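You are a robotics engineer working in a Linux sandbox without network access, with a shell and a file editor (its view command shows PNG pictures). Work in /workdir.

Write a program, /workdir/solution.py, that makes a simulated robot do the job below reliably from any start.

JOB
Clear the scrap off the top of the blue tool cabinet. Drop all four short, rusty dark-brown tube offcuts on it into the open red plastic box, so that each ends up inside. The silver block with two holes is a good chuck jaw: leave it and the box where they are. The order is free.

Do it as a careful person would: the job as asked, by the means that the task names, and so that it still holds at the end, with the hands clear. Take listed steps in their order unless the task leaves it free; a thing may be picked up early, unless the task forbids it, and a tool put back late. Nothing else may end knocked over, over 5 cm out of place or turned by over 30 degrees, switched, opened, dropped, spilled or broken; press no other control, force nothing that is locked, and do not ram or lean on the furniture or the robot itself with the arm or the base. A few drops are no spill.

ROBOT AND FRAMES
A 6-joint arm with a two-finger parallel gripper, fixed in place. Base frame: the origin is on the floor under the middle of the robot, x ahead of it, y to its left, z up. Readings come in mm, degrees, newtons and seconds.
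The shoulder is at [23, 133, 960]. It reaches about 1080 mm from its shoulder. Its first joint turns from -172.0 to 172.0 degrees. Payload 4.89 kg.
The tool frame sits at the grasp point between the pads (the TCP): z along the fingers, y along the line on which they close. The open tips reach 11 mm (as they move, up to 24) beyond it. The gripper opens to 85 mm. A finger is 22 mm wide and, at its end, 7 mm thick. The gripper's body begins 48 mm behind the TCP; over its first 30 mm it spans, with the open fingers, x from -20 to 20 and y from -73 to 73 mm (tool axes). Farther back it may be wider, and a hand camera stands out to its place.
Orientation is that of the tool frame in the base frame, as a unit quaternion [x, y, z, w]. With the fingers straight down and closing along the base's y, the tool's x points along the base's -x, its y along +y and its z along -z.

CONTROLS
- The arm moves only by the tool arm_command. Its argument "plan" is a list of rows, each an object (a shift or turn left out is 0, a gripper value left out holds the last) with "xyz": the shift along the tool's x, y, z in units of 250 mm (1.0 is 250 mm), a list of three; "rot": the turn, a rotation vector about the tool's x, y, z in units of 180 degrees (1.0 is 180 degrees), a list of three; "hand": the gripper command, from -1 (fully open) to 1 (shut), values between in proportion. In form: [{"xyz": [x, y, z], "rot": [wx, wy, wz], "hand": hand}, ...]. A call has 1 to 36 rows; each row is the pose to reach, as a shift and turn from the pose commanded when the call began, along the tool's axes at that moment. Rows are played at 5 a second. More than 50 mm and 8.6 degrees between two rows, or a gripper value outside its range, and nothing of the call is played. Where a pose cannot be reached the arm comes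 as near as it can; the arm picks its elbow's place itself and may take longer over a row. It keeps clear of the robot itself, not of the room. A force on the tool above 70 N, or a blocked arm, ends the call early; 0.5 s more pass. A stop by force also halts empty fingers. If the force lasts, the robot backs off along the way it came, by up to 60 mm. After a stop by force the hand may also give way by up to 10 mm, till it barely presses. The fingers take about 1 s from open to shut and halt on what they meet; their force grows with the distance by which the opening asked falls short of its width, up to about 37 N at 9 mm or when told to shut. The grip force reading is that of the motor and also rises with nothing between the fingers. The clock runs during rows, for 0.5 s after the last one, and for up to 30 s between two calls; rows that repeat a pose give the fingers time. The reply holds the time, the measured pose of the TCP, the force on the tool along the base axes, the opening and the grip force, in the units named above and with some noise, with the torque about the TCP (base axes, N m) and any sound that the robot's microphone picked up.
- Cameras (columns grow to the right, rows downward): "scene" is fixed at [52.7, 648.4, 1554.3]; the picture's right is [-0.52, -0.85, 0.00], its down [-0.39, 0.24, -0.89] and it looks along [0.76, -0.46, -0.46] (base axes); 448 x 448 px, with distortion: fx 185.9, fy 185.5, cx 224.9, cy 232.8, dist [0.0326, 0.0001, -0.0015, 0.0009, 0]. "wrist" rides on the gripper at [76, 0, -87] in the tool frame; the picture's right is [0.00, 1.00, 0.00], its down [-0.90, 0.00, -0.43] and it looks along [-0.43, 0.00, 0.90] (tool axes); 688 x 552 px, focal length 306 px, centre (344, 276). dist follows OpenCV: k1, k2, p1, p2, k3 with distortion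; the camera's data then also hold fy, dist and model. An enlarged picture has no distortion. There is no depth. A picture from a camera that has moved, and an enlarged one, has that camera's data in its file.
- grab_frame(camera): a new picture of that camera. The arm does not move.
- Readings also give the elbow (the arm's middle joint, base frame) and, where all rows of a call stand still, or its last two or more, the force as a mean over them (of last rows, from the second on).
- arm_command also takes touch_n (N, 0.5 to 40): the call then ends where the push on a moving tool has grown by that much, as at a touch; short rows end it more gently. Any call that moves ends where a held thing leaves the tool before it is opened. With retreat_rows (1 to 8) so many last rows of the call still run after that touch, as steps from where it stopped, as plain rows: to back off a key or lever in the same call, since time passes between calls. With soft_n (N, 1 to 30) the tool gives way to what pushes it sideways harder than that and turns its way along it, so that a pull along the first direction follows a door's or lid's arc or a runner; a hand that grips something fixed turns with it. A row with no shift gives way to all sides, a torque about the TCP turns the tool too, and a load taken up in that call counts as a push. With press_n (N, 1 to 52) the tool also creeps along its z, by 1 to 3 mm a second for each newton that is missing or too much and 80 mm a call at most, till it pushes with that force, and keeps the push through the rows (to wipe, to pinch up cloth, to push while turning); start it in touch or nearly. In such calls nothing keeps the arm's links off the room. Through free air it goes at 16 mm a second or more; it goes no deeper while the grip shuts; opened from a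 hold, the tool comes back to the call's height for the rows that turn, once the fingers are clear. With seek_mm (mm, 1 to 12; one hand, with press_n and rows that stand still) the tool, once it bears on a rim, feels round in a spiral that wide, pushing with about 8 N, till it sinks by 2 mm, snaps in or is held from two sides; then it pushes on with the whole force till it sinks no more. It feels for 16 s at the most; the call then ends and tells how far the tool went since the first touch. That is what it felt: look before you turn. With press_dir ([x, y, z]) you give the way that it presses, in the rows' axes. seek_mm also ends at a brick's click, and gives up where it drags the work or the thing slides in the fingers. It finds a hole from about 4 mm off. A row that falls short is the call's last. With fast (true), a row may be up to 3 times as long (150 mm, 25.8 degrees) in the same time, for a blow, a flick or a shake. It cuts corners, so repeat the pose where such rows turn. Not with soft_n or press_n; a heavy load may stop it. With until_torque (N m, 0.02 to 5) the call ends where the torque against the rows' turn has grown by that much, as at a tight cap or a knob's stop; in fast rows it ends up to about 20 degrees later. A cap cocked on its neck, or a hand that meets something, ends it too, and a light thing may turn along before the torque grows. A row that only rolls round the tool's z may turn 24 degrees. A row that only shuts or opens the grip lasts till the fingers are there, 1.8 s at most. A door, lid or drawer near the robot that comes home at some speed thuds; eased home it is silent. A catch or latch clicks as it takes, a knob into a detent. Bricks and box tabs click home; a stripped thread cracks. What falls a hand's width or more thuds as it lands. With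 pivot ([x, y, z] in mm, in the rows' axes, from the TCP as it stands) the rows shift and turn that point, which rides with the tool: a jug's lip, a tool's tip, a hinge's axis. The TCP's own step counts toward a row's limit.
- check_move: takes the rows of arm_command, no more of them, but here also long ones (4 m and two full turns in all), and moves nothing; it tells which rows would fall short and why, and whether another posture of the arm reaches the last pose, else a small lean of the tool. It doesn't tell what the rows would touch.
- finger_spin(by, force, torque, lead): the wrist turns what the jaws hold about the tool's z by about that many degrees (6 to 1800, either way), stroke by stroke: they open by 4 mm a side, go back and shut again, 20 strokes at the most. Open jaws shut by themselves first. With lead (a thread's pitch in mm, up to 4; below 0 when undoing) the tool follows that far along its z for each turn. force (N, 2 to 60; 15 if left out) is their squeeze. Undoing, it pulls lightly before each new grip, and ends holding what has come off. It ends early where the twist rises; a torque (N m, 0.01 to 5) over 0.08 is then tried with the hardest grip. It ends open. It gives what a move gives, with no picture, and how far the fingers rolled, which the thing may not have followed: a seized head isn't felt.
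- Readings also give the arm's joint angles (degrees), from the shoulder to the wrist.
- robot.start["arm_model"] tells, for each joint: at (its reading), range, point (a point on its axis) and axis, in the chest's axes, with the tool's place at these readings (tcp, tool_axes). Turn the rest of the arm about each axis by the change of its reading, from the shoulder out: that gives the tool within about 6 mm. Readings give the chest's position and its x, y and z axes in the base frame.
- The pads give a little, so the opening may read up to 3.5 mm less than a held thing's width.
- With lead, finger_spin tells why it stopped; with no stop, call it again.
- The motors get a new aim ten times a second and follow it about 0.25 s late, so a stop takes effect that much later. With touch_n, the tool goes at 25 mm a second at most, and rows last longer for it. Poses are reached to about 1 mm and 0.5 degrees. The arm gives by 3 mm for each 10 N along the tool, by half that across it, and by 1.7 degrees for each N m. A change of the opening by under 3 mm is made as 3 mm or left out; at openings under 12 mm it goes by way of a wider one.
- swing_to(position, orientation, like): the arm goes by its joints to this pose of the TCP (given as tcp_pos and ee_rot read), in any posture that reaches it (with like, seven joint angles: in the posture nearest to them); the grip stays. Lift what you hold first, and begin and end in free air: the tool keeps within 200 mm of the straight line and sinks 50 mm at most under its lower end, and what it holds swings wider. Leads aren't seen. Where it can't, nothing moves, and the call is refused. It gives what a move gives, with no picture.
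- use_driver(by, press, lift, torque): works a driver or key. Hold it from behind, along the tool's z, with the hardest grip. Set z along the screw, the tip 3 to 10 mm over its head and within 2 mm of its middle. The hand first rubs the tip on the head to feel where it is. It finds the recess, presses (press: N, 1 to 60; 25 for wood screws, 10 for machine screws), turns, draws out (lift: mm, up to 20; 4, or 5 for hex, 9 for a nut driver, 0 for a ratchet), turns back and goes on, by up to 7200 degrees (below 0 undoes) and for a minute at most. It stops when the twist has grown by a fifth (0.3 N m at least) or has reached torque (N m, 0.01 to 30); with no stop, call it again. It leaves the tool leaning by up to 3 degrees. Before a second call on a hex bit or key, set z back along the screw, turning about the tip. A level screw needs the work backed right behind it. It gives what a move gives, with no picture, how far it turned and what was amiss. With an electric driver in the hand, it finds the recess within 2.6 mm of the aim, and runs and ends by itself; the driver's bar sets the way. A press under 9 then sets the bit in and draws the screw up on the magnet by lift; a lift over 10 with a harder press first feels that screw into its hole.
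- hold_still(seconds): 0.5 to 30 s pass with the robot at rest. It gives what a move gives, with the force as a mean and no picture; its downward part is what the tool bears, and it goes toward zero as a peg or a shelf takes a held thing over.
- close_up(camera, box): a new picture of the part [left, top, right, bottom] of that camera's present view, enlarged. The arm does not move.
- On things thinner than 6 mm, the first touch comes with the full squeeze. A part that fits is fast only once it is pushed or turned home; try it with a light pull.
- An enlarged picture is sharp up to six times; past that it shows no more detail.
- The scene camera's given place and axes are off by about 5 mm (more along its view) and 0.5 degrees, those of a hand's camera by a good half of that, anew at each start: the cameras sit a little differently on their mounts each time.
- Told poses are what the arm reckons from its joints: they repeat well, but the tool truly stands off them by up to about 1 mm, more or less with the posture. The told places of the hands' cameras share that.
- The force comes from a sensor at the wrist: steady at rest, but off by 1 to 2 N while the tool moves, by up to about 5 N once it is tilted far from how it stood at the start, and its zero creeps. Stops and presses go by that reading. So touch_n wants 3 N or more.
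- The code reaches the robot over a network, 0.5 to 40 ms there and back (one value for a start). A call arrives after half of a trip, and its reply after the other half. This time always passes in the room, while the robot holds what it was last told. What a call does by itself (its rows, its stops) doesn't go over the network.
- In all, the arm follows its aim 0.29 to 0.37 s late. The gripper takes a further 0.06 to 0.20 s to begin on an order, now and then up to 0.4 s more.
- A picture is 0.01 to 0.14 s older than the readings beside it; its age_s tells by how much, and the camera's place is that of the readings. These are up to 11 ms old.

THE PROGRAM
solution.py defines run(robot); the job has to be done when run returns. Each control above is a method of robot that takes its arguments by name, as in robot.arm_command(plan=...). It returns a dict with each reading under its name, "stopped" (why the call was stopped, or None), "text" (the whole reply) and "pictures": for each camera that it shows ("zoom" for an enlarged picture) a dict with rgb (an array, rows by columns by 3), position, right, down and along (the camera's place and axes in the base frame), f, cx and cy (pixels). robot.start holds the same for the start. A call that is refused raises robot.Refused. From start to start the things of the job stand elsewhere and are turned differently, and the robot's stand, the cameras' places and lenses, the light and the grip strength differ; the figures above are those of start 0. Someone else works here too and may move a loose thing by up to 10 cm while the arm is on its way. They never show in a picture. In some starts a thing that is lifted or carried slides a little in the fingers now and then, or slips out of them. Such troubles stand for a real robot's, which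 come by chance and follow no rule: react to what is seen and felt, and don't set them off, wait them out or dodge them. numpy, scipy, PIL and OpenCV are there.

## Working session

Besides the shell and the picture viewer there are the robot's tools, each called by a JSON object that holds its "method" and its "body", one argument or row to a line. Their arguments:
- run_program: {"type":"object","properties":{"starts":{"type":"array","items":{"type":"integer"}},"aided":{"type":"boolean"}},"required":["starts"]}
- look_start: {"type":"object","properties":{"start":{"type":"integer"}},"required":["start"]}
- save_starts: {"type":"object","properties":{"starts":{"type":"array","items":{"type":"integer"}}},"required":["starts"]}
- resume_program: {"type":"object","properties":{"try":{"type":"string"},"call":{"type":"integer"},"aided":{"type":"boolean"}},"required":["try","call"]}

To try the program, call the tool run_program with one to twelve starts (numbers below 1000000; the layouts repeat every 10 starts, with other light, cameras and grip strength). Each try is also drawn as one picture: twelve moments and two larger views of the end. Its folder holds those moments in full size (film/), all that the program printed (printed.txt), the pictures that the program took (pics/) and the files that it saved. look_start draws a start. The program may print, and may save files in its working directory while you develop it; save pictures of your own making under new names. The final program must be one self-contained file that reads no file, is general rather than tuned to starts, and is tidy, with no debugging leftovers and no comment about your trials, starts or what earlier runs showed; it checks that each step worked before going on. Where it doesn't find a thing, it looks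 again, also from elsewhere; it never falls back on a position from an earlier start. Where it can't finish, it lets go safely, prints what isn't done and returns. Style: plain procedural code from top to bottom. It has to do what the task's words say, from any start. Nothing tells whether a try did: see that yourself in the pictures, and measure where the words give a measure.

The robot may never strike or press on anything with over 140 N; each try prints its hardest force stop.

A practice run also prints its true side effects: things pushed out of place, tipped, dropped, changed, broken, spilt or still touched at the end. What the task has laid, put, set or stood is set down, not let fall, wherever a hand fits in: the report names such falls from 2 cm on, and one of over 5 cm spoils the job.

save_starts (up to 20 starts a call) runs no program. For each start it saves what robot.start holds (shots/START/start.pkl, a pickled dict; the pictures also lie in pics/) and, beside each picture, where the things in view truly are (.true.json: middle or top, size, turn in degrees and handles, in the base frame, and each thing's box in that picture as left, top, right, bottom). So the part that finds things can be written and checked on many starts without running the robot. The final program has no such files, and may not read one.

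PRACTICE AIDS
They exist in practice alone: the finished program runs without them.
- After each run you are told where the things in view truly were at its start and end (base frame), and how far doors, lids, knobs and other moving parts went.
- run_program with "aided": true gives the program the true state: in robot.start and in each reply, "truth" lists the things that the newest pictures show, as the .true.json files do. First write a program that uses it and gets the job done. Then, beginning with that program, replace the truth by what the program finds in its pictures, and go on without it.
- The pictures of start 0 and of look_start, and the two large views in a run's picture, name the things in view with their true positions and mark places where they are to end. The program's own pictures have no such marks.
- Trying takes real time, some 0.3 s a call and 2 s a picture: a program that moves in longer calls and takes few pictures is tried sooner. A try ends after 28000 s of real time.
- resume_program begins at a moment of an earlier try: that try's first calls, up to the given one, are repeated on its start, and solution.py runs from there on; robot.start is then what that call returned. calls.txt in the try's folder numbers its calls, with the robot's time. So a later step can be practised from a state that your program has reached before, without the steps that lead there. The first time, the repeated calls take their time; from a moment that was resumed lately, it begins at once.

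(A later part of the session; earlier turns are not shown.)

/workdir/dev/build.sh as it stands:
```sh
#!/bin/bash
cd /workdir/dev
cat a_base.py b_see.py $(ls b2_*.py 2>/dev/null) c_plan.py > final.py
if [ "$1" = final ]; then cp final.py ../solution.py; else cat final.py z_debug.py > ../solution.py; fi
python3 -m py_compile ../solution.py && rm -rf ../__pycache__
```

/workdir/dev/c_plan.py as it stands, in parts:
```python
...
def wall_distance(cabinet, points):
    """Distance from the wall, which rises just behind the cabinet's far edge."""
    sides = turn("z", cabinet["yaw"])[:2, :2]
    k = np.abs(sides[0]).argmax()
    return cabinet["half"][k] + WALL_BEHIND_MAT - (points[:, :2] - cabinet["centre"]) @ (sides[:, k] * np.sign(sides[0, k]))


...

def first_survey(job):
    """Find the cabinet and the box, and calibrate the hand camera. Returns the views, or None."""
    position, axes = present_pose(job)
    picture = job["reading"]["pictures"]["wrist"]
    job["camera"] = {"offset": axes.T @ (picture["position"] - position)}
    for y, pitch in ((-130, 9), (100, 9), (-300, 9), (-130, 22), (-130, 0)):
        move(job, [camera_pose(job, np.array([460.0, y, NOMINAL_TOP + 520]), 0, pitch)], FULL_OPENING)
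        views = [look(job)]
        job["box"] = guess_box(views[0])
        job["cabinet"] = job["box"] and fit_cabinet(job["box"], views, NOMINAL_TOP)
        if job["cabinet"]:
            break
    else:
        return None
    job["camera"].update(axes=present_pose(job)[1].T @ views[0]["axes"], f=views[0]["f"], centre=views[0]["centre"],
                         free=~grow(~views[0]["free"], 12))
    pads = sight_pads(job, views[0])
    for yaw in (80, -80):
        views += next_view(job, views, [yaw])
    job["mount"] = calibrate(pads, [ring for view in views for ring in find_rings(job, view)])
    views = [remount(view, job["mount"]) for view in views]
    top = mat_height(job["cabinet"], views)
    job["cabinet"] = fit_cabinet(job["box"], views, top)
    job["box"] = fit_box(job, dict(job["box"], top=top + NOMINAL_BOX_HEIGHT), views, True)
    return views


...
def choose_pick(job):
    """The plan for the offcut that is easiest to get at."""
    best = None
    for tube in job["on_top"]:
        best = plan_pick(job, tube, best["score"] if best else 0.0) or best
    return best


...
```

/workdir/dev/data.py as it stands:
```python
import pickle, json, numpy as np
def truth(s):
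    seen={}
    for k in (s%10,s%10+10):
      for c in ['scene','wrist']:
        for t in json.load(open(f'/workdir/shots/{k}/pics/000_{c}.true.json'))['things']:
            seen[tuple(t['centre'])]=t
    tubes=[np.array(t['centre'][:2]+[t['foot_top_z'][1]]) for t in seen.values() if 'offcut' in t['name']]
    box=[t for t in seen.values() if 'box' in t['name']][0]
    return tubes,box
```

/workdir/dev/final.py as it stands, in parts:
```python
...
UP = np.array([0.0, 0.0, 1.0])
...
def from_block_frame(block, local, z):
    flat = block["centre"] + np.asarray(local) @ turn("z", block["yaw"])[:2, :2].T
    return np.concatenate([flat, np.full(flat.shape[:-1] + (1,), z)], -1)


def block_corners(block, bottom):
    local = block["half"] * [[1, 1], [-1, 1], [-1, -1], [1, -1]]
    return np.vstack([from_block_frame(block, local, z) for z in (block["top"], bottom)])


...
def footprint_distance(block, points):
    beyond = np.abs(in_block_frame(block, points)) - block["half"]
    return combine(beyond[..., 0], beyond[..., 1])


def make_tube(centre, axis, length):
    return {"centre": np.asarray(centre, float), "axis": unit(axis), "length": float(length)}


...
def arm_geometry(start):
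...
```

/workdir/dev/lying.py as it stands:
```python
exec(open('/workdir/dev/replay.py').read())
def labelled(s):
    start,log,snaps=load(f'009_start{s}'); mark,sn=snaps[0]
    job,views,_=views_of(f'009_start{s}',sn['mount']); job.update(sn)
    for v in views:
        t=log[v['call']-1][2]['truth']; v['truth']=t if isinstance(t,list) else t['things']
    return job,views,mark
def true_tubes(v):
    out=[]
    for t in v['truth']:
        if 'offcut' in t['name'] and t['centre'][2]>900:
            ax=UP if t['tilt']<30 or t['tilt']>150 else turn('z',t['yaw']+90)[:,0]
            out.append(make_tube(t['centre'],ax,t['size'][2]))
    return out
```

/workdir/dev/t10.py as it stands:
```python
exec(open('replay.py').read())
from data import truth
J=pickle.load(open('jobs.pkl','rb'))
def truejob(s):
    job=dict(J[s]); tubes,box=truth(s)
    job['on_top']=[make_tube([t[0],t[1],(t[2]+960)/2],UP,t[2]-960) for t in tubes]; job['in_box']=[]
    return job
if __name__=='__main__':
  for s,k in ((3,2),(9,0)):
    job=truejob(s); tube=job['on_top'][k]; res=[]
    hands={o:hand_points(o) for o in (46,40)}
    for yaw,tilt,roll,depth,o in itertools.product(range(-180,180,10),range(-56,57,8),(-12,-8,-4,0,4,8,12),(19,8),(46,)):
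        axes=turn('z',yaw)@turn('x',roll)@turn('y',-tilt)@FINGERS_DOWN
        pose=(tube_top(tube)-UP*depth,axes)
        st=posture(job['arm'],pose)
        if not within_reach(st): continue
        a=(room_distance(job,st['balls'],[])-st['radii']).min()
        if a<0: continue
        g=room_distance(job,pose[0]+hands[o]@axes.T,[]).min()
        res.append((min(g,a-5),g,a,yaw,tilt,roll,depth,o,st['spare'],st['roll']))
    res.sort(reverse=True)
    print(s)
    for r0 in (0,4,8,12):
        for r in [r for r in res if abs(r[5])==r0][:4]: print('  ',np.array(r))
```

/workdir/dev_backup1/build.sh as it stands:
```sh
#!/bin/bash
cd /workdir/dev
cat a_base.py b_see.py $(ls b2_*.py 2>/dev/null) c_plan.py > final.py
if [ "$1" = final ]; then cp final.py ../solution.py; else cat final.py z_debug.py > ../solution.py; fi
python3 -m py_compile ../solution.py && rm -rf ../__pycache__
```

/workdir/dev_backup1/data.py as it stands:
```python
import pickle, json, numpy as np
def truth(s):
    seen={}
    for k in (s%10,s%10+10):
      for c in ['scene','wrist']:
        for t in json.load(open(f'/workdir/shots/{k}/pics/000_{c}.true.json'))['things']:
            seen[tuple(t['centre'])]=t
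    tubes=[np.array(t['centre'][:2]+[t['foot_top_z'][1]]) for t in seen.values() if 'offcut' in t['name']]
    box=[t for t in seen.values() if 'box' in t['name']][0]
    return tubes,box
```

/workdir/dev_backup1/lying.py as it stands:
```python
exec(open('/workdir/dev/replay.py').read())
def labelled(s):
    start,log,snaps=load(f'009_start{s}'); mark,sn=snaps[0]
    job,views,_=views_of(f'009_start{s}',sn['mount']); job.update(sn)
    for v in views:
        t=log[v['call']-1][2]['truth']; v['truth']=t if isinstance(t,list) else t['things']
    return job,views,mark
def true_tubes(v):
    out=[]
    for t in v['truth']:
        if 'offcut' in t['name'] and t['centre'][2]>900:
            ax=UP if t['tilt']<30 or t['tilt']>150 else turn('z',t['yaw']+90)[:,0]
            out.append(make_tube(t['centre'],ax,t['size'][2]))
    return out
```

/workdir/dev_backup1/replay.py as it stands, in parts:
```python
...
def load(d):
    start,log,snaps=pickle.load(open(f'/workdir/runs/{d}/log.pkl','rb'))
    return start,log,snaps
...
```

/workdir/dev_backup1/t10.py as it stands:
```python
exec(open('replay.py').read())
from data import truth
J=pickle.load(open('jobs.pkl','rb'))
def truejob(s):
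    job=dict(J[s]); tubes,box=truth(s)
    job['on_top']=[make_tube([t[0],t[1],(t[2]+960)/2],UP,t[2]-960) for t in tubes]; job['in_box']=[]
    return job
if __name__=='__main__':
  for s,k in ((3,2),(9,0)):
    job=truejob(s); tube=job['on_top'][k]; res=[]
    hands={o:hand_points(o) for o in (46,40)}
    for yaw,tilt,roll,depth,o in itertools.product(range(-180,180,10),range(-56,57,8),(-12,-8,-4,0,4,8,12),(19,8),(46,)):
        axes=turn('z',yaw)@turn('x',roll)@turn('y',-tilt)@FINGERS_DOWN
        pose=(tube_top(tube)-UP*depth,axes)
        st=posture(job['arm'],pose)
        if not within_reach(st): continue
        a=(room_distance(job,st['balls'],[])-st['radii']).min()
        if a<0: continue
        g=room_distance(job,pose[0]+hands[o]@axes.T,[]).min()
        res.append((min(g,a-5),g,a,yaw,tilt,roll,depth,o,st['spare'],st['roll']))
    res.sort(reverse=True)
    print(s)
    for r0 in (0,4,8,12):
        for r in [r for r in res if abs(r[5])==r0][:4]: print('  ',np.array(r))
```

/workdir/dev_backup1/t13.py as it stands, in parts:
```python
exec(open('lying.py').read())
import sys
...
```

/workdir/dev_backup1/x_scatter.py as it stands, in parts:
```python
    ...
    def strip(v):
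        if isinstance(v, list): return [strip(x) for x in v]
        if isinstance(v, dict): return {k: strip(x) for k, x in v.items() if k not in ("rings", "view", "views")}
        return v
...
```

View /workdir/runs/010_start30/film.png

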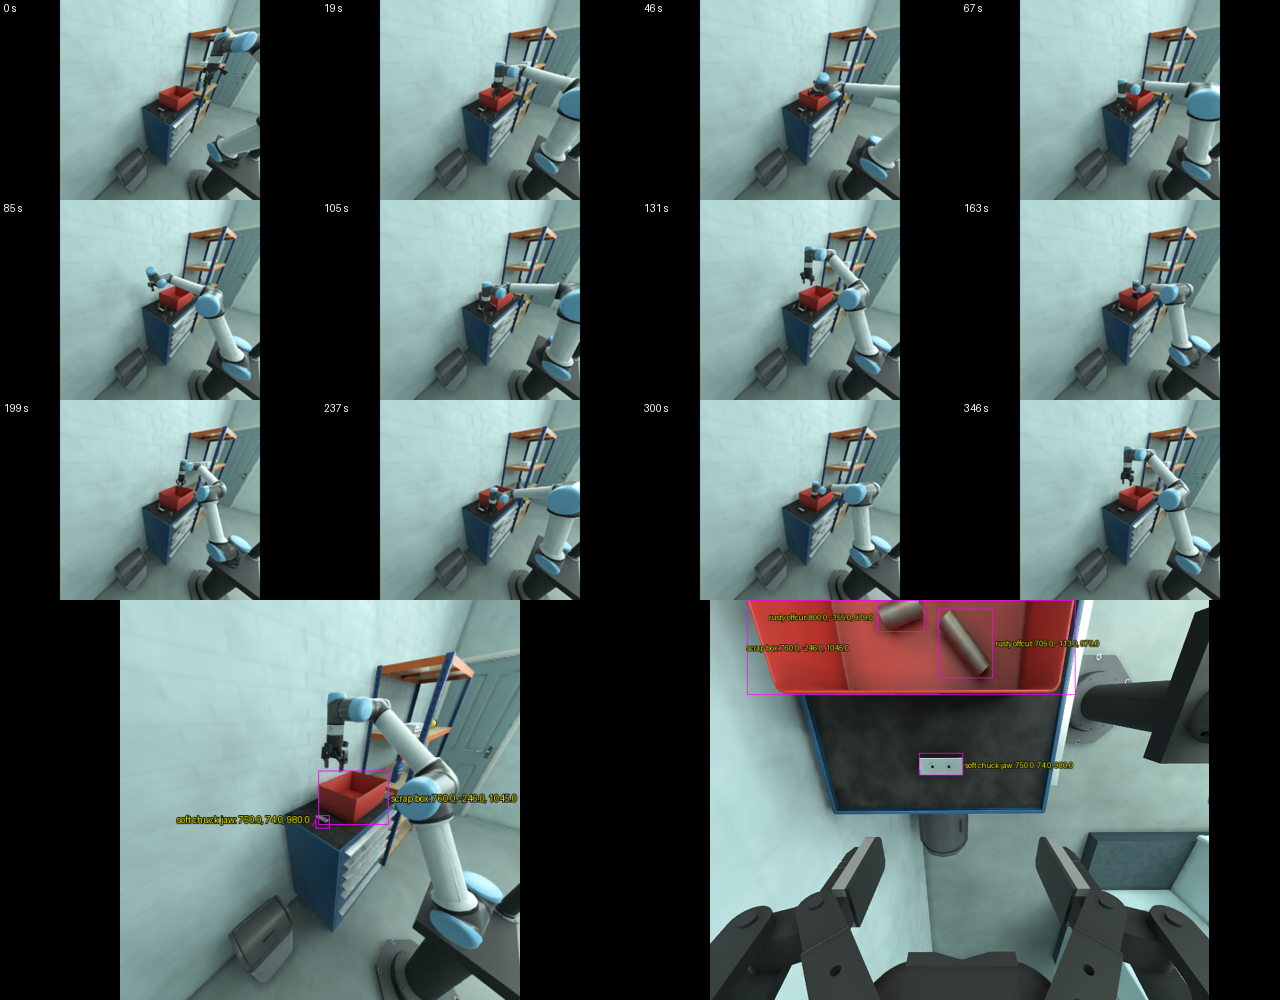

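```bash
cd /workdir/dev && sed -i 's/if not p or p\[.score.\]<3:/if not p:/' t15.py && (python3 t15.py 1 40 > o1.txt & python3 t15.py 2 40 > o2.txt; wait); cat o1.txt o2.txt | sort -n | cut -c1-100; python3 - <<'EOF'
__name__='x'
exec(open('t10.py').read())
for s in range(10):
    j=truejob(s); print(s,'cab',block_corners(j['cabinet'],0)[:4,:2].min(0),block_corners(j['cabinet'],0)[:4,:2].max(0),'box',block_corners(j['box'],0)[:4,:2].min(0),block_corners(j['box'],0)[:4,:2].max(0),[t['centre'][:2].astype(int).tolist() for t in j['on_top']])
EOF
```

```text
0 50 [ 934.7 -317.3  975. ] @86 lip 27 box 8 jaw 371 wall 47 0.3s None
0 50 [ 935.9 -401.   975. ] @173 lip 16 box 0 jaw 456 wall 36 0.4s None
0 50 [ 949.7 -142.8  975. ] @175 lip 3 box 13 jaw 227 wall 23 0.3s None
0 50 [ 951.6 -179.2  975. ] @115 lip 3 box 17 jaw 259 wall 23 0.3s None
0 50 [941.2 -76.6 975. ] @46 lip 10 box 3 jaw 186 wall 30 0.3s None
0 58 [ 926.  -151.4  975. ] @90 lip 38 box 1 jaw 216 wall 58 0.4s None
1 50 [909.  -10.4 975. ] @167 lip 42 box 0 jaw 78 wall 62 0.4s None
1 90 [751.4 -15.4 975. ] @180 lip 165 box 0 jaw 73 wall 202 0.3s None
1 90 [901.7 -15.1 975. ] @179 lip 32 box 0 jaw 74 wall 52 0.3s None
2 50 [ 800.4 -377.6  975. ] @60 lip 53 box 0 jaw 399 wall 73 0.4s None
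2 50 [ 850.4 -350.8  975. ] @82 lip 10 box 57 jaw 393 wall 30 0.3s None
2 58 [ 789.8 -338.6  975. ] @90 lip 74 box 0 jaw 354 wall 94 0.3s None
2 58 [ 790.1 -190.   975. ] @89 lip 73 box 0 jaw 220 wall 93 0.4s None
2 58 [ 803.6 -269.2  975. ] @89 lip 60 box 13 jaw 295 wall 80 0.4s None
2 58 [ 803.8 -210.9  975. ] @126 lip 46 box 0 jaw 248 wall 66 0.4s None
2 58 [ 805.3 -286.8  975. ] @-178 lip 44 box 1 jaw 320 wall 64 0.4s None
2 58 [ 807.9 -409.9  975. ] @125 lip 39 box 4 jaw 427 wall 62 0.4s None
2 58 [ 821.  -296.4  975. ] @54 lip 29 box 17 jaw 335 wall 49 0.4s None
2 58 [793.3 -93.6 975. ] @83 lip 67 box 0 jaw 154 wall 87 0.5s None
2 74 [ 808.8 -414.8  975. ] @111 lip 26 box 7 jaw 427 wall 63 0.4s None
2 74 [ 814.7 -250.4  975. ] @156 lip 24 box 0 jaw 278 wall 44 0.4s None
2 74 [ 829.  -172.8  975. ] @136 lip 13 box 17 jaw 225 wall 33 0.4s None
2 74 [627.3  -1.6 975. ] @25 lip 147 box 50 jaw 0 wall 231 2.3s None
2 90 [785.4 -76.4 975. ] @146 lip 48 box 1 jaw 120 wall 68 0.4s None
3 50 [ 920.5 -166.   975. ] @-90 lip 41 box 0 jaw 236 wall 61 0.4s None
3 50 [920.7 -55.1 975. ] @89 lip 40 box 0 jaw 151 wall 60 0.3s None
3 74 [ 949.7 -432.1  975. ] @98 lip 3 box 25 jaw 482 wall 28 0.3s None
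3 90 [ 921.9 -146.8  975. ] @89 lip 38 box 1 jaw 204 wall 58 0.4s None
3 90 [ 924.6 -114.   975. ] @84 lip 32 box 0 jaw 182 wall 52 0.3s None
3 90 [ 937.2 -115.3  975. ] @73 lip 11 box 5 jaw 198 wall 31 0.3s None
3 90 [ 951.9 -395.6  975. ] @91 lip 10 box 31 jaw 440 wall 30 0.2s None
3 90 [557.  -92.8 975. ] @90 lip 1 box 39 jaw 176 wall 424 0.2s None
3 90 [753.8 -23.4 975. ] @180 lip 168 box 0 jaw 72 wall 197 0.3s None
4 50 [ 795.9 -326.4  975. ] @90 lip 68 box 0 jaw 360 wall 88 0.3s None
4 50 [ 805.7 -120.2  975. ] @64 lip 49 box 1 jaw 212 wall 69 0.3s None
4 50 [ 809.1 -364.5  975. ] @19 lip 42 box 0 jaw 412 wall 62 0.4s None
4 50 [ 809.9 -359.7  975. ] @143 lip 40 box 1 jaw 396 wall 60 0.3s None
4 50 [ 810.1 -372.2  975. ] @145 lip 40 box 1 jaw 408 wall 60 0.4s None
4 50 [ 847.5 -449.7  975. ] @150 lip 3 box 38 jaw 494 wall 23 0.2s None
4 58 [ 806.5 -155.4  975. ] @113 lip 47 box 1 jaw 223 wall 67 0.3s None
4 58 [ 812.2 -391.9  975. ] @167 lip 35 box 0 jaw 426 wall 55 0.4s None
4 58 [796.5 -97.4 975. ] @89 lip 67 box 0 jaw 183 wall 87 0.5s None
4 74 [ 816.  -292.9  975. ] @49 lip 28 box 0 jaw 345 wall 48 0.3s None
4 74 [ 819.9 -172.1  975. ] @84 lip 40 box 20 jaw 243 wall 60 0.4s None
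4 74 [ 820.5 -296.3  975. ] @152 lip 19 box 0 jaw 336 wall 39 0.4s None
4 74 [ 842.5 -234.4  975. ] @83 lip 17 box 43 jaw 302 wall 37 0.3s None
4 90 [ 813.4 -300.7  975. ] @67 lip 34 box 1 jaw 337 wall 54 0.3s None
4 90 [ 817.9 -420.   975. ] @58 lip 16 box 1 jaw 447 wall 44 0.3s None
4 90 [ 828.1 -327.1  975. ] @1 lip 6 box 2 jaw 372 wall 26 0.3s None
6 74 [799.1 -16.2 975. ] @165 lip 89 box 0 jaw 17 wall 109 0.4s None
6 74 [909.5  29.1 975. ] @93 lip 1 box 32 jaw 126 wall 21 0.3s None
6 90 [ 683.4 -462.3  975. ] @-180 lip 0 box 8 jaw 472 wall 220 0.2s None
6 90 [827.5 -24.7 975. ] @-180 lip 55 box 1 jaw 38 wall 75 0.4s None
8 50 [ 903.1 -474.8  975. ] @93 lip 9 box 15 jaw 438 wall 29 0.3s None
8 58 [ 717.  -463.6  975. ] @-166 lip 46 box 0 jaw 414 wall 199 0.3s None
8 90 [ 688.5 -118.3  975. ] @176 lip 153 box 7 jaw 76 wall 214 0.3s None
8 90 [ 690.3 -130.1  975. ] @-178 lip 155 box 0 jaw 86 wall 213 0.3s None
8 90 [ 726.9 -471.   975. ] @8 lip 39 box 9 jaw 422 wall 175 0.4s None
9 50 [ 819.3 -353.3  975. ] @-87 lip 90 box 0 jaw 392 wall 110 0.3s None
9 50 [ 827.2 -250.1  975. ] @149 lip 69 box 0 jaw 292 wall 89 0.4s None
9 50 [ 894.8 -349.6  975. ] @86 lip 14 box 73 jaw 407 wall 34 0.4s None
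9 50 [815.7 -74.8 975. ] @136 lip 81 box 0 jaw 126 wall 101 0.4s None
9 58 [ 817.4 -148.1  975. ] @-63 lip 82 box 0 jaw 191 wall 102 0.3s None
9 58 [ 828.4 -280.4  975. ] @127 lip 68 box 0 jaw 318 wall 88 0.4s None
9 58 [ 831.6 -283.   975. ] @45 lip 63 box 0 jaw 327 wall 83 0.5s None
9 58 [ 835.6 -402.   975. ] @-53 lip 44 box 0 jaw 437 wall 81 0.4s None
9 58 [ 836.1 -435.1  975. ] @122 lip 10 box 0 jaw 470 wall 82 0.3s None
9 58 [ 848.4 -365.   975. ] @6 lip 47 box 14 jaw 418 wall 67 0.3s None
9 58 [ 867.8 -298.4  975. ] @30 lip 25 box 34 jaw 360 wall 45 0.4s None
9 74 [ 815.1 -281.   975. ] @93 lip 94 box 0 jaw 308 wall 114 0.3s None
9 74 [ 827.8 -322.6  975. ] @111 lip 71 box 0 jaw 352 wall 91 0.4s None
9 74 [ 839.2 -305.2  975. ] @-37 lip 48 box 0 jaw 338 wall 68 0.4s None
9 74 [ 848.5 -459.7  975. ] @175 lip 0 box 3 jaw 505 wall 59 0.2s None
9 74 [ 880.5 -331.9  975. ] @168 lip 6 box 38 jaw 383 wall 26 0.3s None
9 90 [ 811. -198.  975.] @-86 lip 96 box 0 jaw 219 wall 116 0.3s None
9 90 [ 846.7 -311.   975. ] @41 lip 35 box 0 jaw 354 wall 55 0.3s None
9 90 [ 877.4 -357.6  975. ] @68 lip 18 box 40 jaw 395 wall 38 0.6s None
9 90 [ 878.6 -418.9  975. ] @115 lip 12 box 40 jaw 450 wall 35 0.4s None
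400 none 36
400 none 42
0 cab [ 539.5 -482.6] [979.2 178.1] box [ 608.5 -447.5] [910.6 -46.9] [[743, 9], [576, 48], [657, 165], [611, 167]]
1 cab [ 540.7 -432.4] [978.8 228.3] box [ 665.6 -431.4] [964.6 -30.6] [[864, 208], [563, 45], [939, 205], [569, 128]]
2 cab [ 440.7 -481.1] [879.1 178. ] box [ 475.5 -480.8] [774.8 -80.9] [[750, 137], [597, 88], [834, -46], [577, 159]]
3 cab [ 540.1 -475.5] [977.4 181.1] box [ 611.2 -437.4] [905.2 -39. ] [[719, 156], [579, 103], [959, 27], [634, 65]]
4 cab [ 439.4 -482.4] [879.3 178.9] box [ 481.9 -481.7] [780.5 -82.8] [[753, -43], [553, -51], [811, -11], [509, 18]]
5 cab [ 490.4 -428.8] [925.  226.6] box [ 597.2 -429.1] [894.  -30.7] [[797, 187], [544, 163], [717, 143], [621, 50]]
6 cab [ 490.4 -477.8] [928.  180.2] box [ 603. -440.] [902.8 -40.2] [[797, 150], [546, -105], [690, -4], [526, -17]]
7 cab [ 540.9 -529.4] [977.3 129.5] box [ 677.5 -526.2] [ 974.7 -130.3] [[714, -19], [563, -283], [801, -66], [589, 8]]
8 cab [ 489.2 -531.2] [928.7 128.6] box [ 497.3 -452.2] [ 910.9 -136.8] [[780, -88], [625, 74], [891, -27], [626, -2]]
9 cab [ 489.8 -478.7] [926.1 178.8] box [ 487.7 -462.6] [809.4 -47. ] [[885, -228], [707, 6], [664, 129], [549, 141]]
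```

```bash
cd /workdir/dev && cat > t16.py <<'EOF'
__name__='x'
exec(open('t10.py').read())
import sys
rng=np.random.default_rng(int(sys.argv[1])); res=[]
for s in range(10):
    for k in range(int(sys.argv[2])):
        job=truejob(s); job['failed']=[]; job['on_top']=[]
        L=[50,58,74,90][k%4]
        while True:
            c=from_block_frame(job['cabinet'],rng.uniform(-1,1,2)*(job['cabinet']['half']-18),960+L/2); t=make_tube(c,UP,L)
            if footprint_distance(job['box'],c)>15+float(sys.argv[3]) and footprint_distance(job['jaw'],c)>15+float(sys.argv[3]): break
        job['on_top']=[t]; p=choose_pick(job); res.append((s,t,p and p['score'],p and p['gap']))
        if not p or p['gap']<4: print(s,L,c[:2],f"box {footprint_distance(job['box'],c):.0f} wall {wall_distance(job['cabinet'],c[None])[0]:.0f}",p and round(p['gap'],1))
print(len(res),sum(r[2] is None for r in res))
EOF
(python3 t16.py 1 24 15 > o1.txt & python3 t16.py 2 24 15 > o2.txt; wait); cat o1.txt o2.txt | sort -n | cut -c1-100
```

```text
0 50 [951.1 -96.5] box 41 wall 48 None
0 58 [ 958.  -293.4] box 48 wall 41 None
0 58 [ 958.6 -217.1] box 49 wall 40 None
0 74 [ 941.1 -265.7] box 31 wall 58 None
0 74 [ 949.9 -121.4] box 40 wall 49 None
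0 74 [ 959.5 -398.7] box 50 wall 39 None
0 90 [ 945.2 -401.7] box 36 wall 54 None
0 90 [ 958.2 -137.7] box 48 wall 41 None
2 50 [ 805.6 -331.2] box 31 wall 93 None
2 50 [ 815.5 -390.1] box 41 wall 83 None
2 50 [ 821.6 -283.3] box 47 wall 77 None
2 50 [ 828.9 -420.2] box 54 wall 70 None
2 50 [ 851.4 -360.8] box 77 wall 48 None
2 58 [ 812.2 -359.8] box 38 wall 87 None
2 58 [ 823.8 -172.6] box 49 wall 75 None
2 74 [ 827.9 -202. ] box 53 wall 71 None
2 74 [ 828.1 -450.5] box 53 wall 71 None
2 74 [ 837.4 -235. ] box 63 wall 61 None
2 90 [ 840.  -422.1] box 65 wall 59 None
2 90 [ 852.3 -265.6] box 78 wall 47 None
3 50 [ 943.5 -147.5] box 38 wall 53 None
3 50 [939.8 -19.6] box 40 wall 56 None
3 50 [942.6 -76.1] box 37 wall 53 None
3 58 [ 953.1 -431.2] box 48 wall 44 None
3 74 [ 948.2 -195. ] box 43 wall 48 None
3 74 [ 950.8 -292. ] box 46 wall 46 None
3 90 [ 935.4 -139.4] box 30 wall 61 None
4 50 [ 832.5 -354.2] box 52 wall 67 None
4 58 [ 823.5 -455.5] box 43 wall 76 None
4 58 [ 824.4 -275.3] box 44 wall 75 None
4 58 [ 827.7 -246.8] box 47 wall 71 None
4 58 [ 833.4 -417.5] box 53 wall 66 None
4 58 [ 838.7 -328.7] box 58 wall 60 None
4 74 [ 823.1 -322.8] box 43 wall 76 None
4 90 [ 847.  -316.1] box 67 wall 52 None
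8 50 [ 816.8 -484.3] box 46 wall 131 3.3
8 58 [ 894.  -104.2] box 33 wall 54 3.6
9 50 [ 843.1 -393.2] box 37 wall 103 None
9 50 [ 853.1 -332.8] box 50 wall 93 None
9 50 [ 885.1 -298.2] box 84 wall 61 3.9
9 58 [ 836.  -189.5] box 42 wall 110 None
9 58 [ 843.9 -397.8] box 37 wall 102 None
9 58 [ 860.2 -400.6] box 53 wall 86 None
9 58 [ 874.4 -330.8] box 72 wall 71 2.4
9 90 [ 840.1 -441.6] box 31 wall 106 None
9 90 [ 871.1 -334.4] box 68 wall 75 3.8
9 90 [ 881.4 -368.5] box 76 wall 64 2.1
240 14
240 27
```

```bash
cd /workdir/dev && ./build.sh
```

```text
(no output)
```

{"method": "run_program", "body": {
  "starts": [3,20,24,25,26,32,33,34,36,37,38,39]
}}

```text
start 3: the program ran to its end; ended at 238 s after 89 calls; force stops 0; side effects: none; picture: runs/011_start3/film.png
truly, at the start (base frame, mm): rusty offcut middle [719.0, 156.0, 985.0], turned 99.0 degrees; scrap box middle [760.0, -241.0, 1045.0], turned 0.0 degrees; rusty offcut middle [579.0, 103.0, 989.0], turned -89.0 degrees; rusty offcut middle [959.0, 27.0, 1005.0], turned -81.0 degrees; rusty offcut middle [634.0, 65.0, 997.0], turned -8.0 degrees
truly, at the end (base frame, mm): rusty offcut middle [719.0, -304.0, 989.0], turned 152.0 degrees; scrap box middle [760.0, -241.0, 1045.0], turned 0.0 degrees; rusty offcut middle [746.0, -253.0, 993.0], turned -86.0 degrees; rusty offcut middle [852.0, -148.0, 1009.0], turned -81.0 degrees; soft chuck jaw middle [750.0, 79.0, 980.0], turned 0.0 degrees
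truly, parts that move: top tool cabinet drawer slides from 0 (shut) to 375 (open) mm: 0 at the start, 0 to 0 on the way, 0 at the end; second tool cabinet drawer slides from 0 (shut) to 375 (open) mm: 0 at the start, 0 to 0 on the way, 0 at the end; third tool cabinet drawer slides from 0 (shut) to 375 (open) mm: 0 at the start, 0 to 0 on the way, 0 at the end; fourth tool cabinet drawer slides from 0 (shut) to 375 (open) mm: 0 at the start, 0 to 0 on the way, 0 at the end
#42 recheck False True
Done: all 4 offcuts are in the box.

start 20: the program ran to its end; ended at 259 s after 93 calls; force stops 0; side effects: none; picture: runs/011_start20/film.png
truly, at the start (base frame, mm): rusty offcut middle [743.0, 9.0, 985.0], turned 22.0 degrees; scrap box middle [760.0, -246.0, 1045.0], turned 0.0 degrees; rusty offcut middle [576.0, 48.0, 989.0], turned -63.0 degrees; rusty offcut middle [657.0, 165.0, 1005.0], turned -90.0 degrees; rusty offcut middle [611.0, 167.0, 997.0], turned -4.0 degrees
truly, at the end (base frame, mm): rusty offcut middle [826.0, -155.0, 979.0], turned -32.0 degrees; scrap box middle [760.0, -246.0, 1045.0], turned 0.0 degrees; rusty offcut middle [746.0, -155.0, 993.0], turned -59.0 degrees; rusty offcut middle [745.0, -233.0, 1009.0], turned -90.0 degrees; rusty offcut middle [716.0, -315.0, 1001.0], turned 29.0 degrees; soft chuck jaw middle [750.0, 74.0, 980.0], turned 0.0 degrees
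truly, parts that move: top tool cabinet drawer slides from 0 (shut) to 375 (open) mm: 0 at the start, 0 to 0 on the way, 0 at the end; second tool cabinet drawer slides from 0 (shut) to 375 (open) mm: 0 at the start, 0 to 0 on the way, 0 at the end; third tool cabinet drawer slides from 0 (shut) to 375 (open) mm: 0 at the start, 0 to 0 on the way, 0 at the end; fourth tool cabinet drawer slides from 0 (shut) to 375 (open) mm: 0 at the start, 0 to 0 on the way, 0 at the end
#61 t=167.9 [744.4, -7.6, 1126.9] w=0.0 f=[0.2, 0.1, -0.1] stopped in row 7: the held thing left the tool; the commanded pose is now the measured one 
Done: all 4 offcuts are in the box.

start 24: the program ran to its end; ended at 220 s after 80 calls; force stops 0; side effects: none; picture: runs/011_start24/film.png
truly, at the start (base frame, mm): rusty offcut middle [753.0, -43.0, 985.0], turned -91.0 degrees; scrap box middle [632.0, -282.0, 1045.0], turned 180.0 degrees; rusty offcut middle [553.0, -51.0, 989.0], turned 175.0 degrees; rusty offcut middle [811.0, -11.0, 1005.0], turned -161.0 degrees; rusty offcut middle [509.0, 18.0, 997.0], turned -110.0 degrees; soft chuck jaw middle [586.0, 40.0, 980.0], turned 0.0 degrees
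truly, at the end (base frame, mm): rusty offcut middle [642.0, -375.0, 989.0], turned -126.0 degrees; scrap box middle [632.0, -282.0, 1045.0], turned 180.0 degrees; rusty offcut middle [536.0, -269.0, 993.0], turned 85.0 degrees; rusty offcut middle [673.0, -191.0, 1009.0], turned -161.0 degrees; rusty offcut middle [619.0, -189.0, 1001.0], turned -110.0 degrees
truly, parts that move: top tool cabinet drawer slides from 0 (shut) to 375 (open) mm: 0 at the start, 0 to 0 on the way, 0 at the end; second tool cabinet drawer slides from 0 (shut) to 375 (open) mm: 0 at the start, 0 to 0 on the way, 0 at the end; third tool cabinet drawer slides from 0 (shut) to 375 (open) mm: 0 at the start, 0 to 0 on the way, 0 at the end; fourth tool cabinet drawer slides from 0 (shut) to 375 (open) mm: 0 at the start, 0 to 0 on the way, 0 at the end
Done: all 4 offcuts are in the box.

start 25: the program ran to its end; ended at 254 s after 93 calls; force stops 0; side effects: none; picture: runs/011_start25/film.png
truly, at the start (base frame, mm): rusty offcut middle [797.0, 187.0, 985.0], turned -66.0 degrees; scrap box middle [747.0, -230.0, 1045.0], turned 0.0 degrees; rusty offcut middle [544.0, 163.0, 989.0], turned -117.0 degrees; rusty offcut middle [717.0, 143.0, 1005.0], turned -119.0 degrees; rusty offcut middle [621.0, 50.0, 997.0], turned 3.0 degrees
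truly, at the end (base frame, mm): rusty offcut middle [761.0, -241.0, 989.0], turned -68.0 degrees; scrap box middle [747.0, -230.0, 1045.0], turned 0.0 degrees; rusty offcut middle [680.0, -192.0, 979.0], turned 122.0 degrees; rusty offcut middle [707.0, -293.0, 1009.0], turned -118.0 degrees; rusty offcut middle [734.0, -138.0, 1001.0], turned 8.0 degrees
truly, parts that move: top tool cabinet drawer slides from 0 (shut) to 375 (open) mm: 0 at the start, 0 to 0 on the way, 0 at the end; second tool cabinet drawer slides from 0 (shut) to 375 (open) mm: 0 at the start, 0 to 0 on the way, 0 at the end; third tool cabinet drawer slides from 0 (shut) to 375 (open) mm: 0 at the start, 0 to 0 on the way, 0 at the end; fourth tool cabinet drawer slides from 0 (shut) to 375 (open) mm: 0 at the start, 0 to 0 on the way, 0 at the end
#13 t=34.0 [558.8, 139.0, 1201.3] w=0.0 f=[-0.4, -0.1, -0.9] stopped in row 10: the held thing left the tool; the commanded pose is now the measured one 
Done: all 4 offcuts are in the box.

start 26: the program ran to its end; ended at 275 s after 111 calls; force stops 0; side effects: none; picture: runs/011_start26/film.png
truly, at the start (base frame, mm): rusty offcut middle [797.0, 150.0, 985.0], turned 16.0 degrees; scrap box middle [753.0, -241.0, 1045.0], turned -180.0 degrees; rusty offcut middle [546.0, -105.0, 989.0], turned 45.0 degrees; rusty offcut middle [690.0, -4.0, 1005.0], turned -175.0 degrees; rusty offcut middle [526.0, -17.0, 997.0], turned 31.0 degrees
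truly, at the end (base frame, mm): rusty offcut middle [765.0, -253.0, 989.0], turned 18.0 degrees; scrap box middle [753.0, -241.0, 1045.0], turned -180.0 degrees; rusty offcut middle [711.0, -203.0, 993.0], turned -10.0 degrees; rusty offcut middle [711.0, -306.0, 1009.0], turned 178.0 degrees
truly, parts that move: top tool cabinet drawer slides from 0 (shut) to 375 (open) mm: 0 at the start, 0 to 0 on the way, 0 at the end; second tool cabinet drawer slides from 0 (shut) to 375 (open) mm: 0 at the start, 0 to 0 on the way, 0 at the end; third tool cabinet drawer slides from 0 (shut) to 375 (open) mm: 0 at the start, 0 to 0 on the way, 0 at the end; fourth tool cabinet drawer slides from 0 (shut) to 375 (open) mm: 0 at the start, 0 to 0 on the way, 0 at the end
#13 t=32.7 [535.0, -23.7, 1124.5] w=0.0 f=[0.7, 0.3, -0.5] stopped in row 6: the held thing left the tool; the commanded pose is now the measured one 
#26 t=60.8 [795.2, 144.8, 1079.8] w=0.0 f=[0.9, 0.5, 0.0] stopped in row 5: the held thing left the tool; the commanded pose is now the measured one 
#87 t=214.9 [689.4, -1.4, 1116.8] w=0.0 f=[0.3, 0.3, 0.5] stopped in row 5: the held thing left the tool; the commanded pose is now the measured one 
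Done: all 4 offcuts are in the box.

start 32: the program ran to its end; ended at 304 s after 119 calls; force stops 0; side effects: none; picture: runs/011_start32/film.png
truly, at the start (base frame, mm): rusty offcut middle [750.0, 137.0, 985.0], turned 172.0 degrees; scrap box middle [625.0, -280.0, 1045.0], turned 0.0 degrees; rusty offcut middle [597.0, 88.0, 989.0], turned 22.0 degrees; rusty offcut middle [834.0, -46.0, 1005.0], turned -90.0 degrees; rusty offcut middle [577.0, 159.0, 997.0], turned 73.0 degrees; soft chuck jaw middle [615.0, 40.0, 980.0], turned 0.0 degrees
truly, at the end (base frame, mm): rusty offcut middle [585.0, -318.0, 989.0], turned 164.0 degrees; scrap box middle [625.0, -280.0, 1045.0], turned 0.0 degrees; rusty offcut middle [612.0, -265.0, 993.0], turned 21.0 degrees; rusty offcut middle [694.0, -188.0, 1009.0], turned -89.0 degrees; rusty offcut middle [586.0, -187.0, 1001.0], turned 73.0 degrees; soft chuck jaw middle [615.0, 40.0, 980.0], turned 0.0 degrees; top tool cabinet drawer middle [561.0, -150.0, 872.0], slid to 0.0 (shut 0.0, open 375.0)
truly, parts that move: top tool cabinet drawer slides from 0 (shut) to 375 (open) mm: 0 at the start, 0 to 0 on the way, 0 at the end; second tool cabinet drawer slides from 0 (shut) to 375 (open) mm: 0 at the start, 0 to 0 on the way, 0 at the end; third tool cabinet drawer slides from 0 (shut) to 375 (open) mm: 0 at the start, 0 to 0 on the way, 0 at the end; fourth tool cabinet drawer slides from 0 (shut) to 375 (open) mm: 0 at the start, 0 to 0 on the way, 0 at the end
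#13 t=31.9 [746.3, 127.0, 1088.8] w=0.0 f=[-0.3, 0.1, 0.0] stopped in row 5: the held thing left the tool; the commanded pose is now the measured one 
#74 t=192.9 [664.0, 110.1, 1120.5] w=0.0 f=[-0.5, 0.0, 0.4] stopped in row 7: the held thing left the tool; the commanded pose is now the measured one 
#87 t=221.2 [671.3, 50.2, 1149.8] w=0.0 f=[0.0, 0.2, 0.0] stopped in row 8: the held thing left the tool; the commanded pose is now the measured one 
Done: all 4 offcuts are in the box.

start 33: the program ran to its end; ended at 244 s after 89 calls; force stops 0; side effects: none; picture: runs/011_start33/film.png
truly, at the start (base frame, mm): rusty offcut middle [719.0, 156.0, 985.0], turned 99.0 degrees; scrap box middle [760.0, -241.0, 1045.0], turned 0.0 degrees; rusty offcut middle [579.0, 103.0, 989.0], turned -89.0 degrees; rusty offcut middle [959.0, 27.0, 1005.0], turned -81.0 degrees; rusty offcut middle [634.0, 65.0, 997.0], turned -8.0 degrees
truly, at the end (base frame, mm): rusty offcut middle [721.0, -306.0, 989.0], turned 159.0 degrees; scrap box middle [760.0, -241.0, 1045.0], turned 0.0 degrees; rusty offcut middle [748.0, -255.0, 993.0], turned -89.0 degrees; rusty offcut middle [829.0, -149.0, 1009.0], turned -81.0 degrees; rusty offcut middle [747.0, -150.0, 1001.0], turned -8.0 degrees; top tool cabinet drawer middle [661.0, -150.0, 872.0], slid to 0.0 (shut 0.0, open 375.0)
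truly, parts that move: top tool cabinet drawer slides from 0 (shut) to 375 (open) mm: 0 at the start, 0 to 0 on the way, 0 at the end; second tool cabinet drawer slides from 0 (shut) to 375 (open) mm: 0 at the start, 0 to 0 on the way, 0 at the end; third tool cabinet drawer slides from 0 (shut) to 375 (open) mm: 0 at the start, 0 to 0 on the way, 0 at the end; fourth tool cabinet drawer slides from 0 (shut) to 375 (open) mm: 0 at the start, 0 to 0 on the way, 0 at the end
#26 recheck False True
Done: all 4 offcuts are in the box.

start 34: the program ran to its end; ended at 271 s after 95 calls; force stops 0; side effects: none; picture: runs/011_start34/film.png
truly, at the start (base frame, mm): rusty offcut middle [753.0, -43.0, 985.0], turned -91.0 degrees; scrap box middle [632.0, -282.0, 1045.0], turned 180.0 degrees; rusty offcut middle [553.0, -51.0, 989.0], turned 175.0 degrees; rusty offcut middle [811.0, -11.0, 1005.0], turned -161.0 degrees; rusty offcut middle [509.0, 18.0, 997.0], turned -110.0 degrees
truly, at the end (base frame, mm): rusty offcut middle [589.0, -272.0, 979.0], turned -40.0 degrees; scrap box middle [632.0, -282.0, 1045.0], turned 180.0 degrees; rusty offcut middle [561.0, -378.0, 993.0], turned 117.0 degrees; rusty offcut middle [675.0, -244.0, 1009.0], turned -162.0 degrees; rusty offcut middle [619.0, -191.0, 1001.0], turned -114.0 degrees; soft chuck jaw middle [586.0, 40.0, 980.0], turned 0.0 degrees; top tool cabinet drawer middle [561.0, -150.0, 872.0], slid to 0.0 (shut 0.0, open 375.0)
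truly, parts that move: top tool cabinet drawer slides from 0 (shut) to 375 (open) mm: 0 at the start, 0 to 0 on the way, 0 at the end; second tool cabinet drawer slides from 0 (shut) to 375 (open) mm: 0 at the start, 0 to 0 on the way, 0 at the end; third tool cabinet drawer slides from 0 (shut) to 375 (open) mm: 0 at the start, 0 to 0 on the way, 0 at the end; fourth tool cabinet drawer slides from 0 (shut) to 375 (open) mm: 0 at the start, 0 to 0 on the way, 0 at the end
#45 t=127.4 [752.9, -42.1, 1197.5] w=0.0 f=[-0.1, 0.4, -0.8] stopped in row 10: the held thing left the tool; the commanded pose is now the measured one 
Done: all 4 offcuts are in the box.

start 36: the program ran to its end; ended at 214 s after 80 calls; force stops 0; side effects: none; picture: runs/011_start36/film.png
truly, at the start (base frame, mm): rusty offcut middle [797.0, 150.0, 985.0], turned 16.0 degrees; scrap box middle [753.0, -241.0, 1045.0], turned -180.0 degrees; rusty offcut middle [546.0, -105.0, 989.0], turned 45.0 degrees; rusty offcut middle [690.0, -4.0, 1005.0], turned -175.0 degrees; rusty offcut middle [526.0, -17.0, 997.0], turned 31.0 degrees
truly, at the end (base frame, mm): rusty offcut middle [791.0, -176.0, 989.0], turned -12.0 degrees; scrap box middle [753.0, -241.0, 1045.0], turned -180.0 degrees; rusty offcut middle [765.0, -280.0, 993.0], turned 45.0 degrees; rusty offcut middle [712.0, -228.0, 1009.0], turned -176.0 degrees; rusty offcut middle [735.0, -149.0, 1001.0], turned 32.0 degrees
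truly, parts that move: top tool cabinet drawer slides from 0 (shut) to 375 (open) mm: 0 at the start, 0 to 0 on the way, 0 at the end; second tool cabinet drawer slides from 0 (shut) to 375 (open) mm: 0 at the start, 0 to 0 on the way, 0 at the end; third tool cabinet drawer slides from 0 (shut) to 375 (open) mm: 0 at the start, 0 to 0 on the way, 0 at the end; fourth tool cabinet drawer slides from 0 (shut) to 375 (open) mm: 0 at the start, 0 to 0 on the way, 0 at the end
Done: all 4 offcuts are in the box.

start 37: the program ran to its end; ended at 198 s after 70 calls; force stops 0; side effects: none; picture: runs/011_start37/film.png
truly, at the start (base frame, mm): rusty offcut middle [714.0, -19.0, 985.0], turned 45.0 degrees; scrap box middle [826.0, -330.0, 1045.0], turned 0.0 degrees; rusty offcut middle [563.0, -283.0, 989.0], turned 144.0 degrees; rusty offcut middle [801.0, -66.0, 1005.0], turned -156.0 degrees; rusty offcut middle [589.0, 8.0, 997.0], turned 166.0 degrees
truly, at the end (base frame, mm): rusty offcut middle [785.0, -305.0, 989.0], turned -42.0 degrees; scrap box middle [826.0, -330.0, 1045.0], turned 0.0 degrees; rusty offcut middle [784.0, -210.0, 993.0], turned -102.0 degrees; rusty offcut middle [822.0, -382.0, 1009.0], turned -155.0 degrees; rusty offcut middle [847.0, -242.0, 1001.0], turned 135.0 degrees; soft chuck jaw middle [816.0, -10.0, 980.0], turned 0.0 degrees
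truly, parts that move: top tool cabinet drawer slides from 0 (shut) to 375 (open) mm: 0 at the start, 0 to 0 on the way, 0 at the end; second tool cabinet drawer slides from 0 (shut) to 375 (open) mm: 0 at the start, 0 to 0 on the way, 0 at the end; third tool cabinet drawer slides from 0 (shut) to 375 (open) mm: 0 at the start, 0 to 0 on the way, 0 at the end; fourth tool cabinet drawer slides from 0 (shut) to 375 (open) mm: 0 at the start, 0 to 0 on the way, 0 at the end
Done: all 4 offcuts are in the box.

start 38: the program ran to its end; ended at 190 s after 74 calls; force stops 0; side effects: none; picture: runs/011_start38/film.png
truly, at the start (base frame, mm): rusty offcut middle [780.0, -88.0, 985.0], turned -26.0 degrees; scrap box middle [705.0, -293.0, 1045.0], turned -87.0 degrees; rusty offcut middle [625.0, 74.0, 989.0], turned -156.0 degrees; rusty offcut middle [891.0, -27.0, 1005.0], turned -49.0 degrees; rusty offcut middle [626.0, -2.0, 997.0], turned -63.0 degrees
truly, at the end (base frame, mm): rusty offcut middle [798.0, -357.0, 989.0], turned -30.0 degrees; scrap box middle [705.0, -293.0, 1045.0], turned -87.0 degrees; rusty offcut middle [716.0, -254.0, 993.0], turned -156.0 degrees; rusty offcut middle [793.0, -249.0, 1009.0], turned -52.0 degrees; rusty offcut middle [637.0, -258.0, 1001.0], turned -64.0 degrees; soft chuck jaw middle [735.0, -10.0, 980.0], turned 0.0 degrees; top tool cabinet drawer middle [611.0, -200.0, 872.0], slid to 0.0 (shut 0.0, open 375.0)
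truly, parts that move: top tool cabinet drawer slides from 0 (shut) to 375 (open) mm: 0 at the start, 0 to 0 on the way, 0 at the end; second tool cabinet drawer slides from 0 (shut) to 375 (open) mm: 0 at the start, 0 to 0 on the way, 0 at the end; third tool cabinet drawer slides from 0 (shut) to 375 (open) mm: 0 at the start, 0 to 0 on the way, 0 at the end; fourth tool cabinet drawer slides from 0 (shut) to 375 (open) mm: 0 at the start, 0 to 0 on the way, 0 at the end
Done: all 4 offcuts are in the box.

start 39: the program ran to its end; ended at 203 s after 72 calls; force stops 0; side effects: none; picture: runs/011_start39/film.png
truly, at the start (base frame, mm): rusty offcut middle [885.0, -228.0, 985.0], turned -98.0 degrees; scrap box middle [650.0, -256.0, 1045.0], turned -177.0 degrees; rusty offcut middle [707.0, 6.0, 989.0], turned -58.0 degrees; rusty offcut middle [664.0, 129.0, 1005.0], turned -20.0 degrees; rusty offcut middle [549.0, 141.0, 997.0], turned 94.0 degrees
truly, at the end (base frame, mm): rusty offcut middle [698.0, -373.0, 989.0], turned -132.0 degrees; scrap box middle [650.0, -256.0, 1045.0], turned -177.0 degrees; rusty offcut middle [615.0, -300.0, 993.0], turned -48.0 degrees; rusty offcut middle [688.0, -214.0, 1009.0], turned -20.0 degrees; rusty offcut middle [630.0, -165.0, 1001.0], turned 98.0 degrees; soft chuck jaw middle [700.0, 74.0, 980.0], turned 0.0 degrees
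truly, parts that move: top tool cabinet drawer slides from 0 (shut) to 375 (open) mm: 0 at the start, 0 to 0 on the way, 0 at the end; second tool cabinet drawer slides from 0 (shut) to 375 (open) mm: 0 at the start, 0 to 0 on the way, 0 at the end; third tool cabinet drawer slides from 0 (shut) to 375 (open) mm: 0 at the start, 0 to 0 on the way, 0 at the end; fourth tool cabinet drawer slides from 0 (shut) to 375 (open) mm: 0 at the start, 0 to 0 on the way, 0 at the end
Done: all 4 offcuts are in the box.
```

```bash
cd /workdir/runs; ls 011_start26 | head; cd /workdir/dev; cat > t17.py <<'EOF'
exec(open('lying.py').read())
for s in (21,27,28):
    start,log,snaps=load(f'009_start{s}')
    seen={}
    for name,kw,r in log:
        t=r.get('truth'); 
        if t is None: continue
        for th in (t if isinstance(t,list) else t['things']):
            if 'offcut' in th['name'] and th['centre'][2]<900: seen[tuple(np.round(th['centre']))]=1
    print(s,list(seen)[-3:], open(f'/workdir/runs/009_start{s}/printed.txt').read().replace('\n',' '))
print(arm_geometry(start))
import re,glob
for f in sorted(glob.glob('/workdir/runs/01[01]*/log.txt')):
    l=[x for x in open(f) if x.startswith('first_survey')][0]; print(f.split('/')[-2], l[20:].strip())
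EOF
python3 t17.py
```

```text
calls.txt
film
film.png
log.pkl
log.txt
pics
printed.txt
solution.py
21 [(np.float64(51.0), np.float64(114.0), np.float64(155.0))] dropped at [ 774. -143. 1203.] dropped at [ 586.  104. 1205.] dropped at [ 772.  183. 1176.] 
27 [(np.float64(298.0), np.float64(115.0), np.float64(17.0)), (np.float64(297.0), np.float64(116.0), np.float64(15.0))] dropped at [ 784. -240. 1204.] dropped at [ 607.  -13. 1200.] dropped at [ 721.  -48. 1202.] 
28 [(np.float64(313.0), np.float64(106.0), np.float64(19.0)), (np.float64(326.0), np.float64(103.0), np.float64(15.0))] dropped at [ 664. -324. 1217.] dropped at [ 634.   44. 1175.] dropped at [ 800.  -23. 1214.] 
{'base': array([ 60. ,  -0.1, 960. ]), 'upper': np.float64(425.0104854012052), 'fore': np.float64(392.0091413955516), 'side': np.float64(133.96176), 'wrist': np.float64(100.28185536793585), 'hand': np.float64(241.90012)}
010_start30 mount [-0.7  0.2 -1.9  0.1  0.1  0.1] cab [ 758.  -151.1    0.1  219.5  330.   960. ]
010_start31 mount [ 1.7 -1.6 -1.3  0.1  0.2 -0.2] cab [ 758.7 -100.    90.   328.5  217.8  962. ]
010_start35 mount [ 0.2 -1.6 -2.5  0.  -0.5 -0.2] cab [ 709.8 -102.9   90.   331.3  219.8  957. ]
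011_start20 mount [-0.7  1.   8.7 -0.1  0.2  0.2] cab [ 758.9 -149.7    0.   218.4  328.8  960. ]
011_start24 mount [-2.9  1.1  4.3  0.3 -0.3  0.1] cab [ 658.8 -150.3   90.1  328.8  219.1  961. ]
011_start25 mount [-3.5 -0.8 -3.2 -0.   0.4  0.3] cab [710.4 -98.6   0.2 219.7 329.8 961. ]
011_start26 mount [-1.7  3.3 -5.   0.   0.4  0.1] cab [ 709.1 -148.6   89.9  328.   218.2  962. ]
011_start3 mount [ 2.   1.5 -3.3  0.  -0.1  0.2] cab [ 758.2 -147.9   90.   328.   218.   963. ]
011_start32 mount [ 0.2  2.2  3.7 -0.   0.1 -0.1] cab [ 659.6 -150.4   89.9  328.9  218.4  962. ]
011_start33 mount [ 2.4 -0.  -0.4 -0.5  0.5 -0.1] cab [ 760.1 -151.    90.2  329.5  218.7  960. ]
011_start34 mount [ 2.6 -4.1  0.7  0.1  0.1 -0. ] cab [ 659.1 -156.8    0.   220.   335.4  959. ]
011_start36 mount [-0.7  2.4  3.7 -0.   0.2  0.1] cab [ 707.6 -149.3   -0.   218.4  328.5  960. ]
011_start37 mount [-2.9 -3.2  6.3 -0.2  0.2 -0.1] cab [ 759.  -200.3    0.1  219.   329.5  960. ]
011_start38 mount [ 2.2  1.9 -3.9  0.2  0.1  0.2] cab [ 708.9 -164.7   89.9  292.5  218.8  961. ]
011_start39 mount [-1.1 -5.3  1.8 -0.1  0.2  0. ] cab [ 709.6 -151.1    0.   217.6  328.3  962. ]
```

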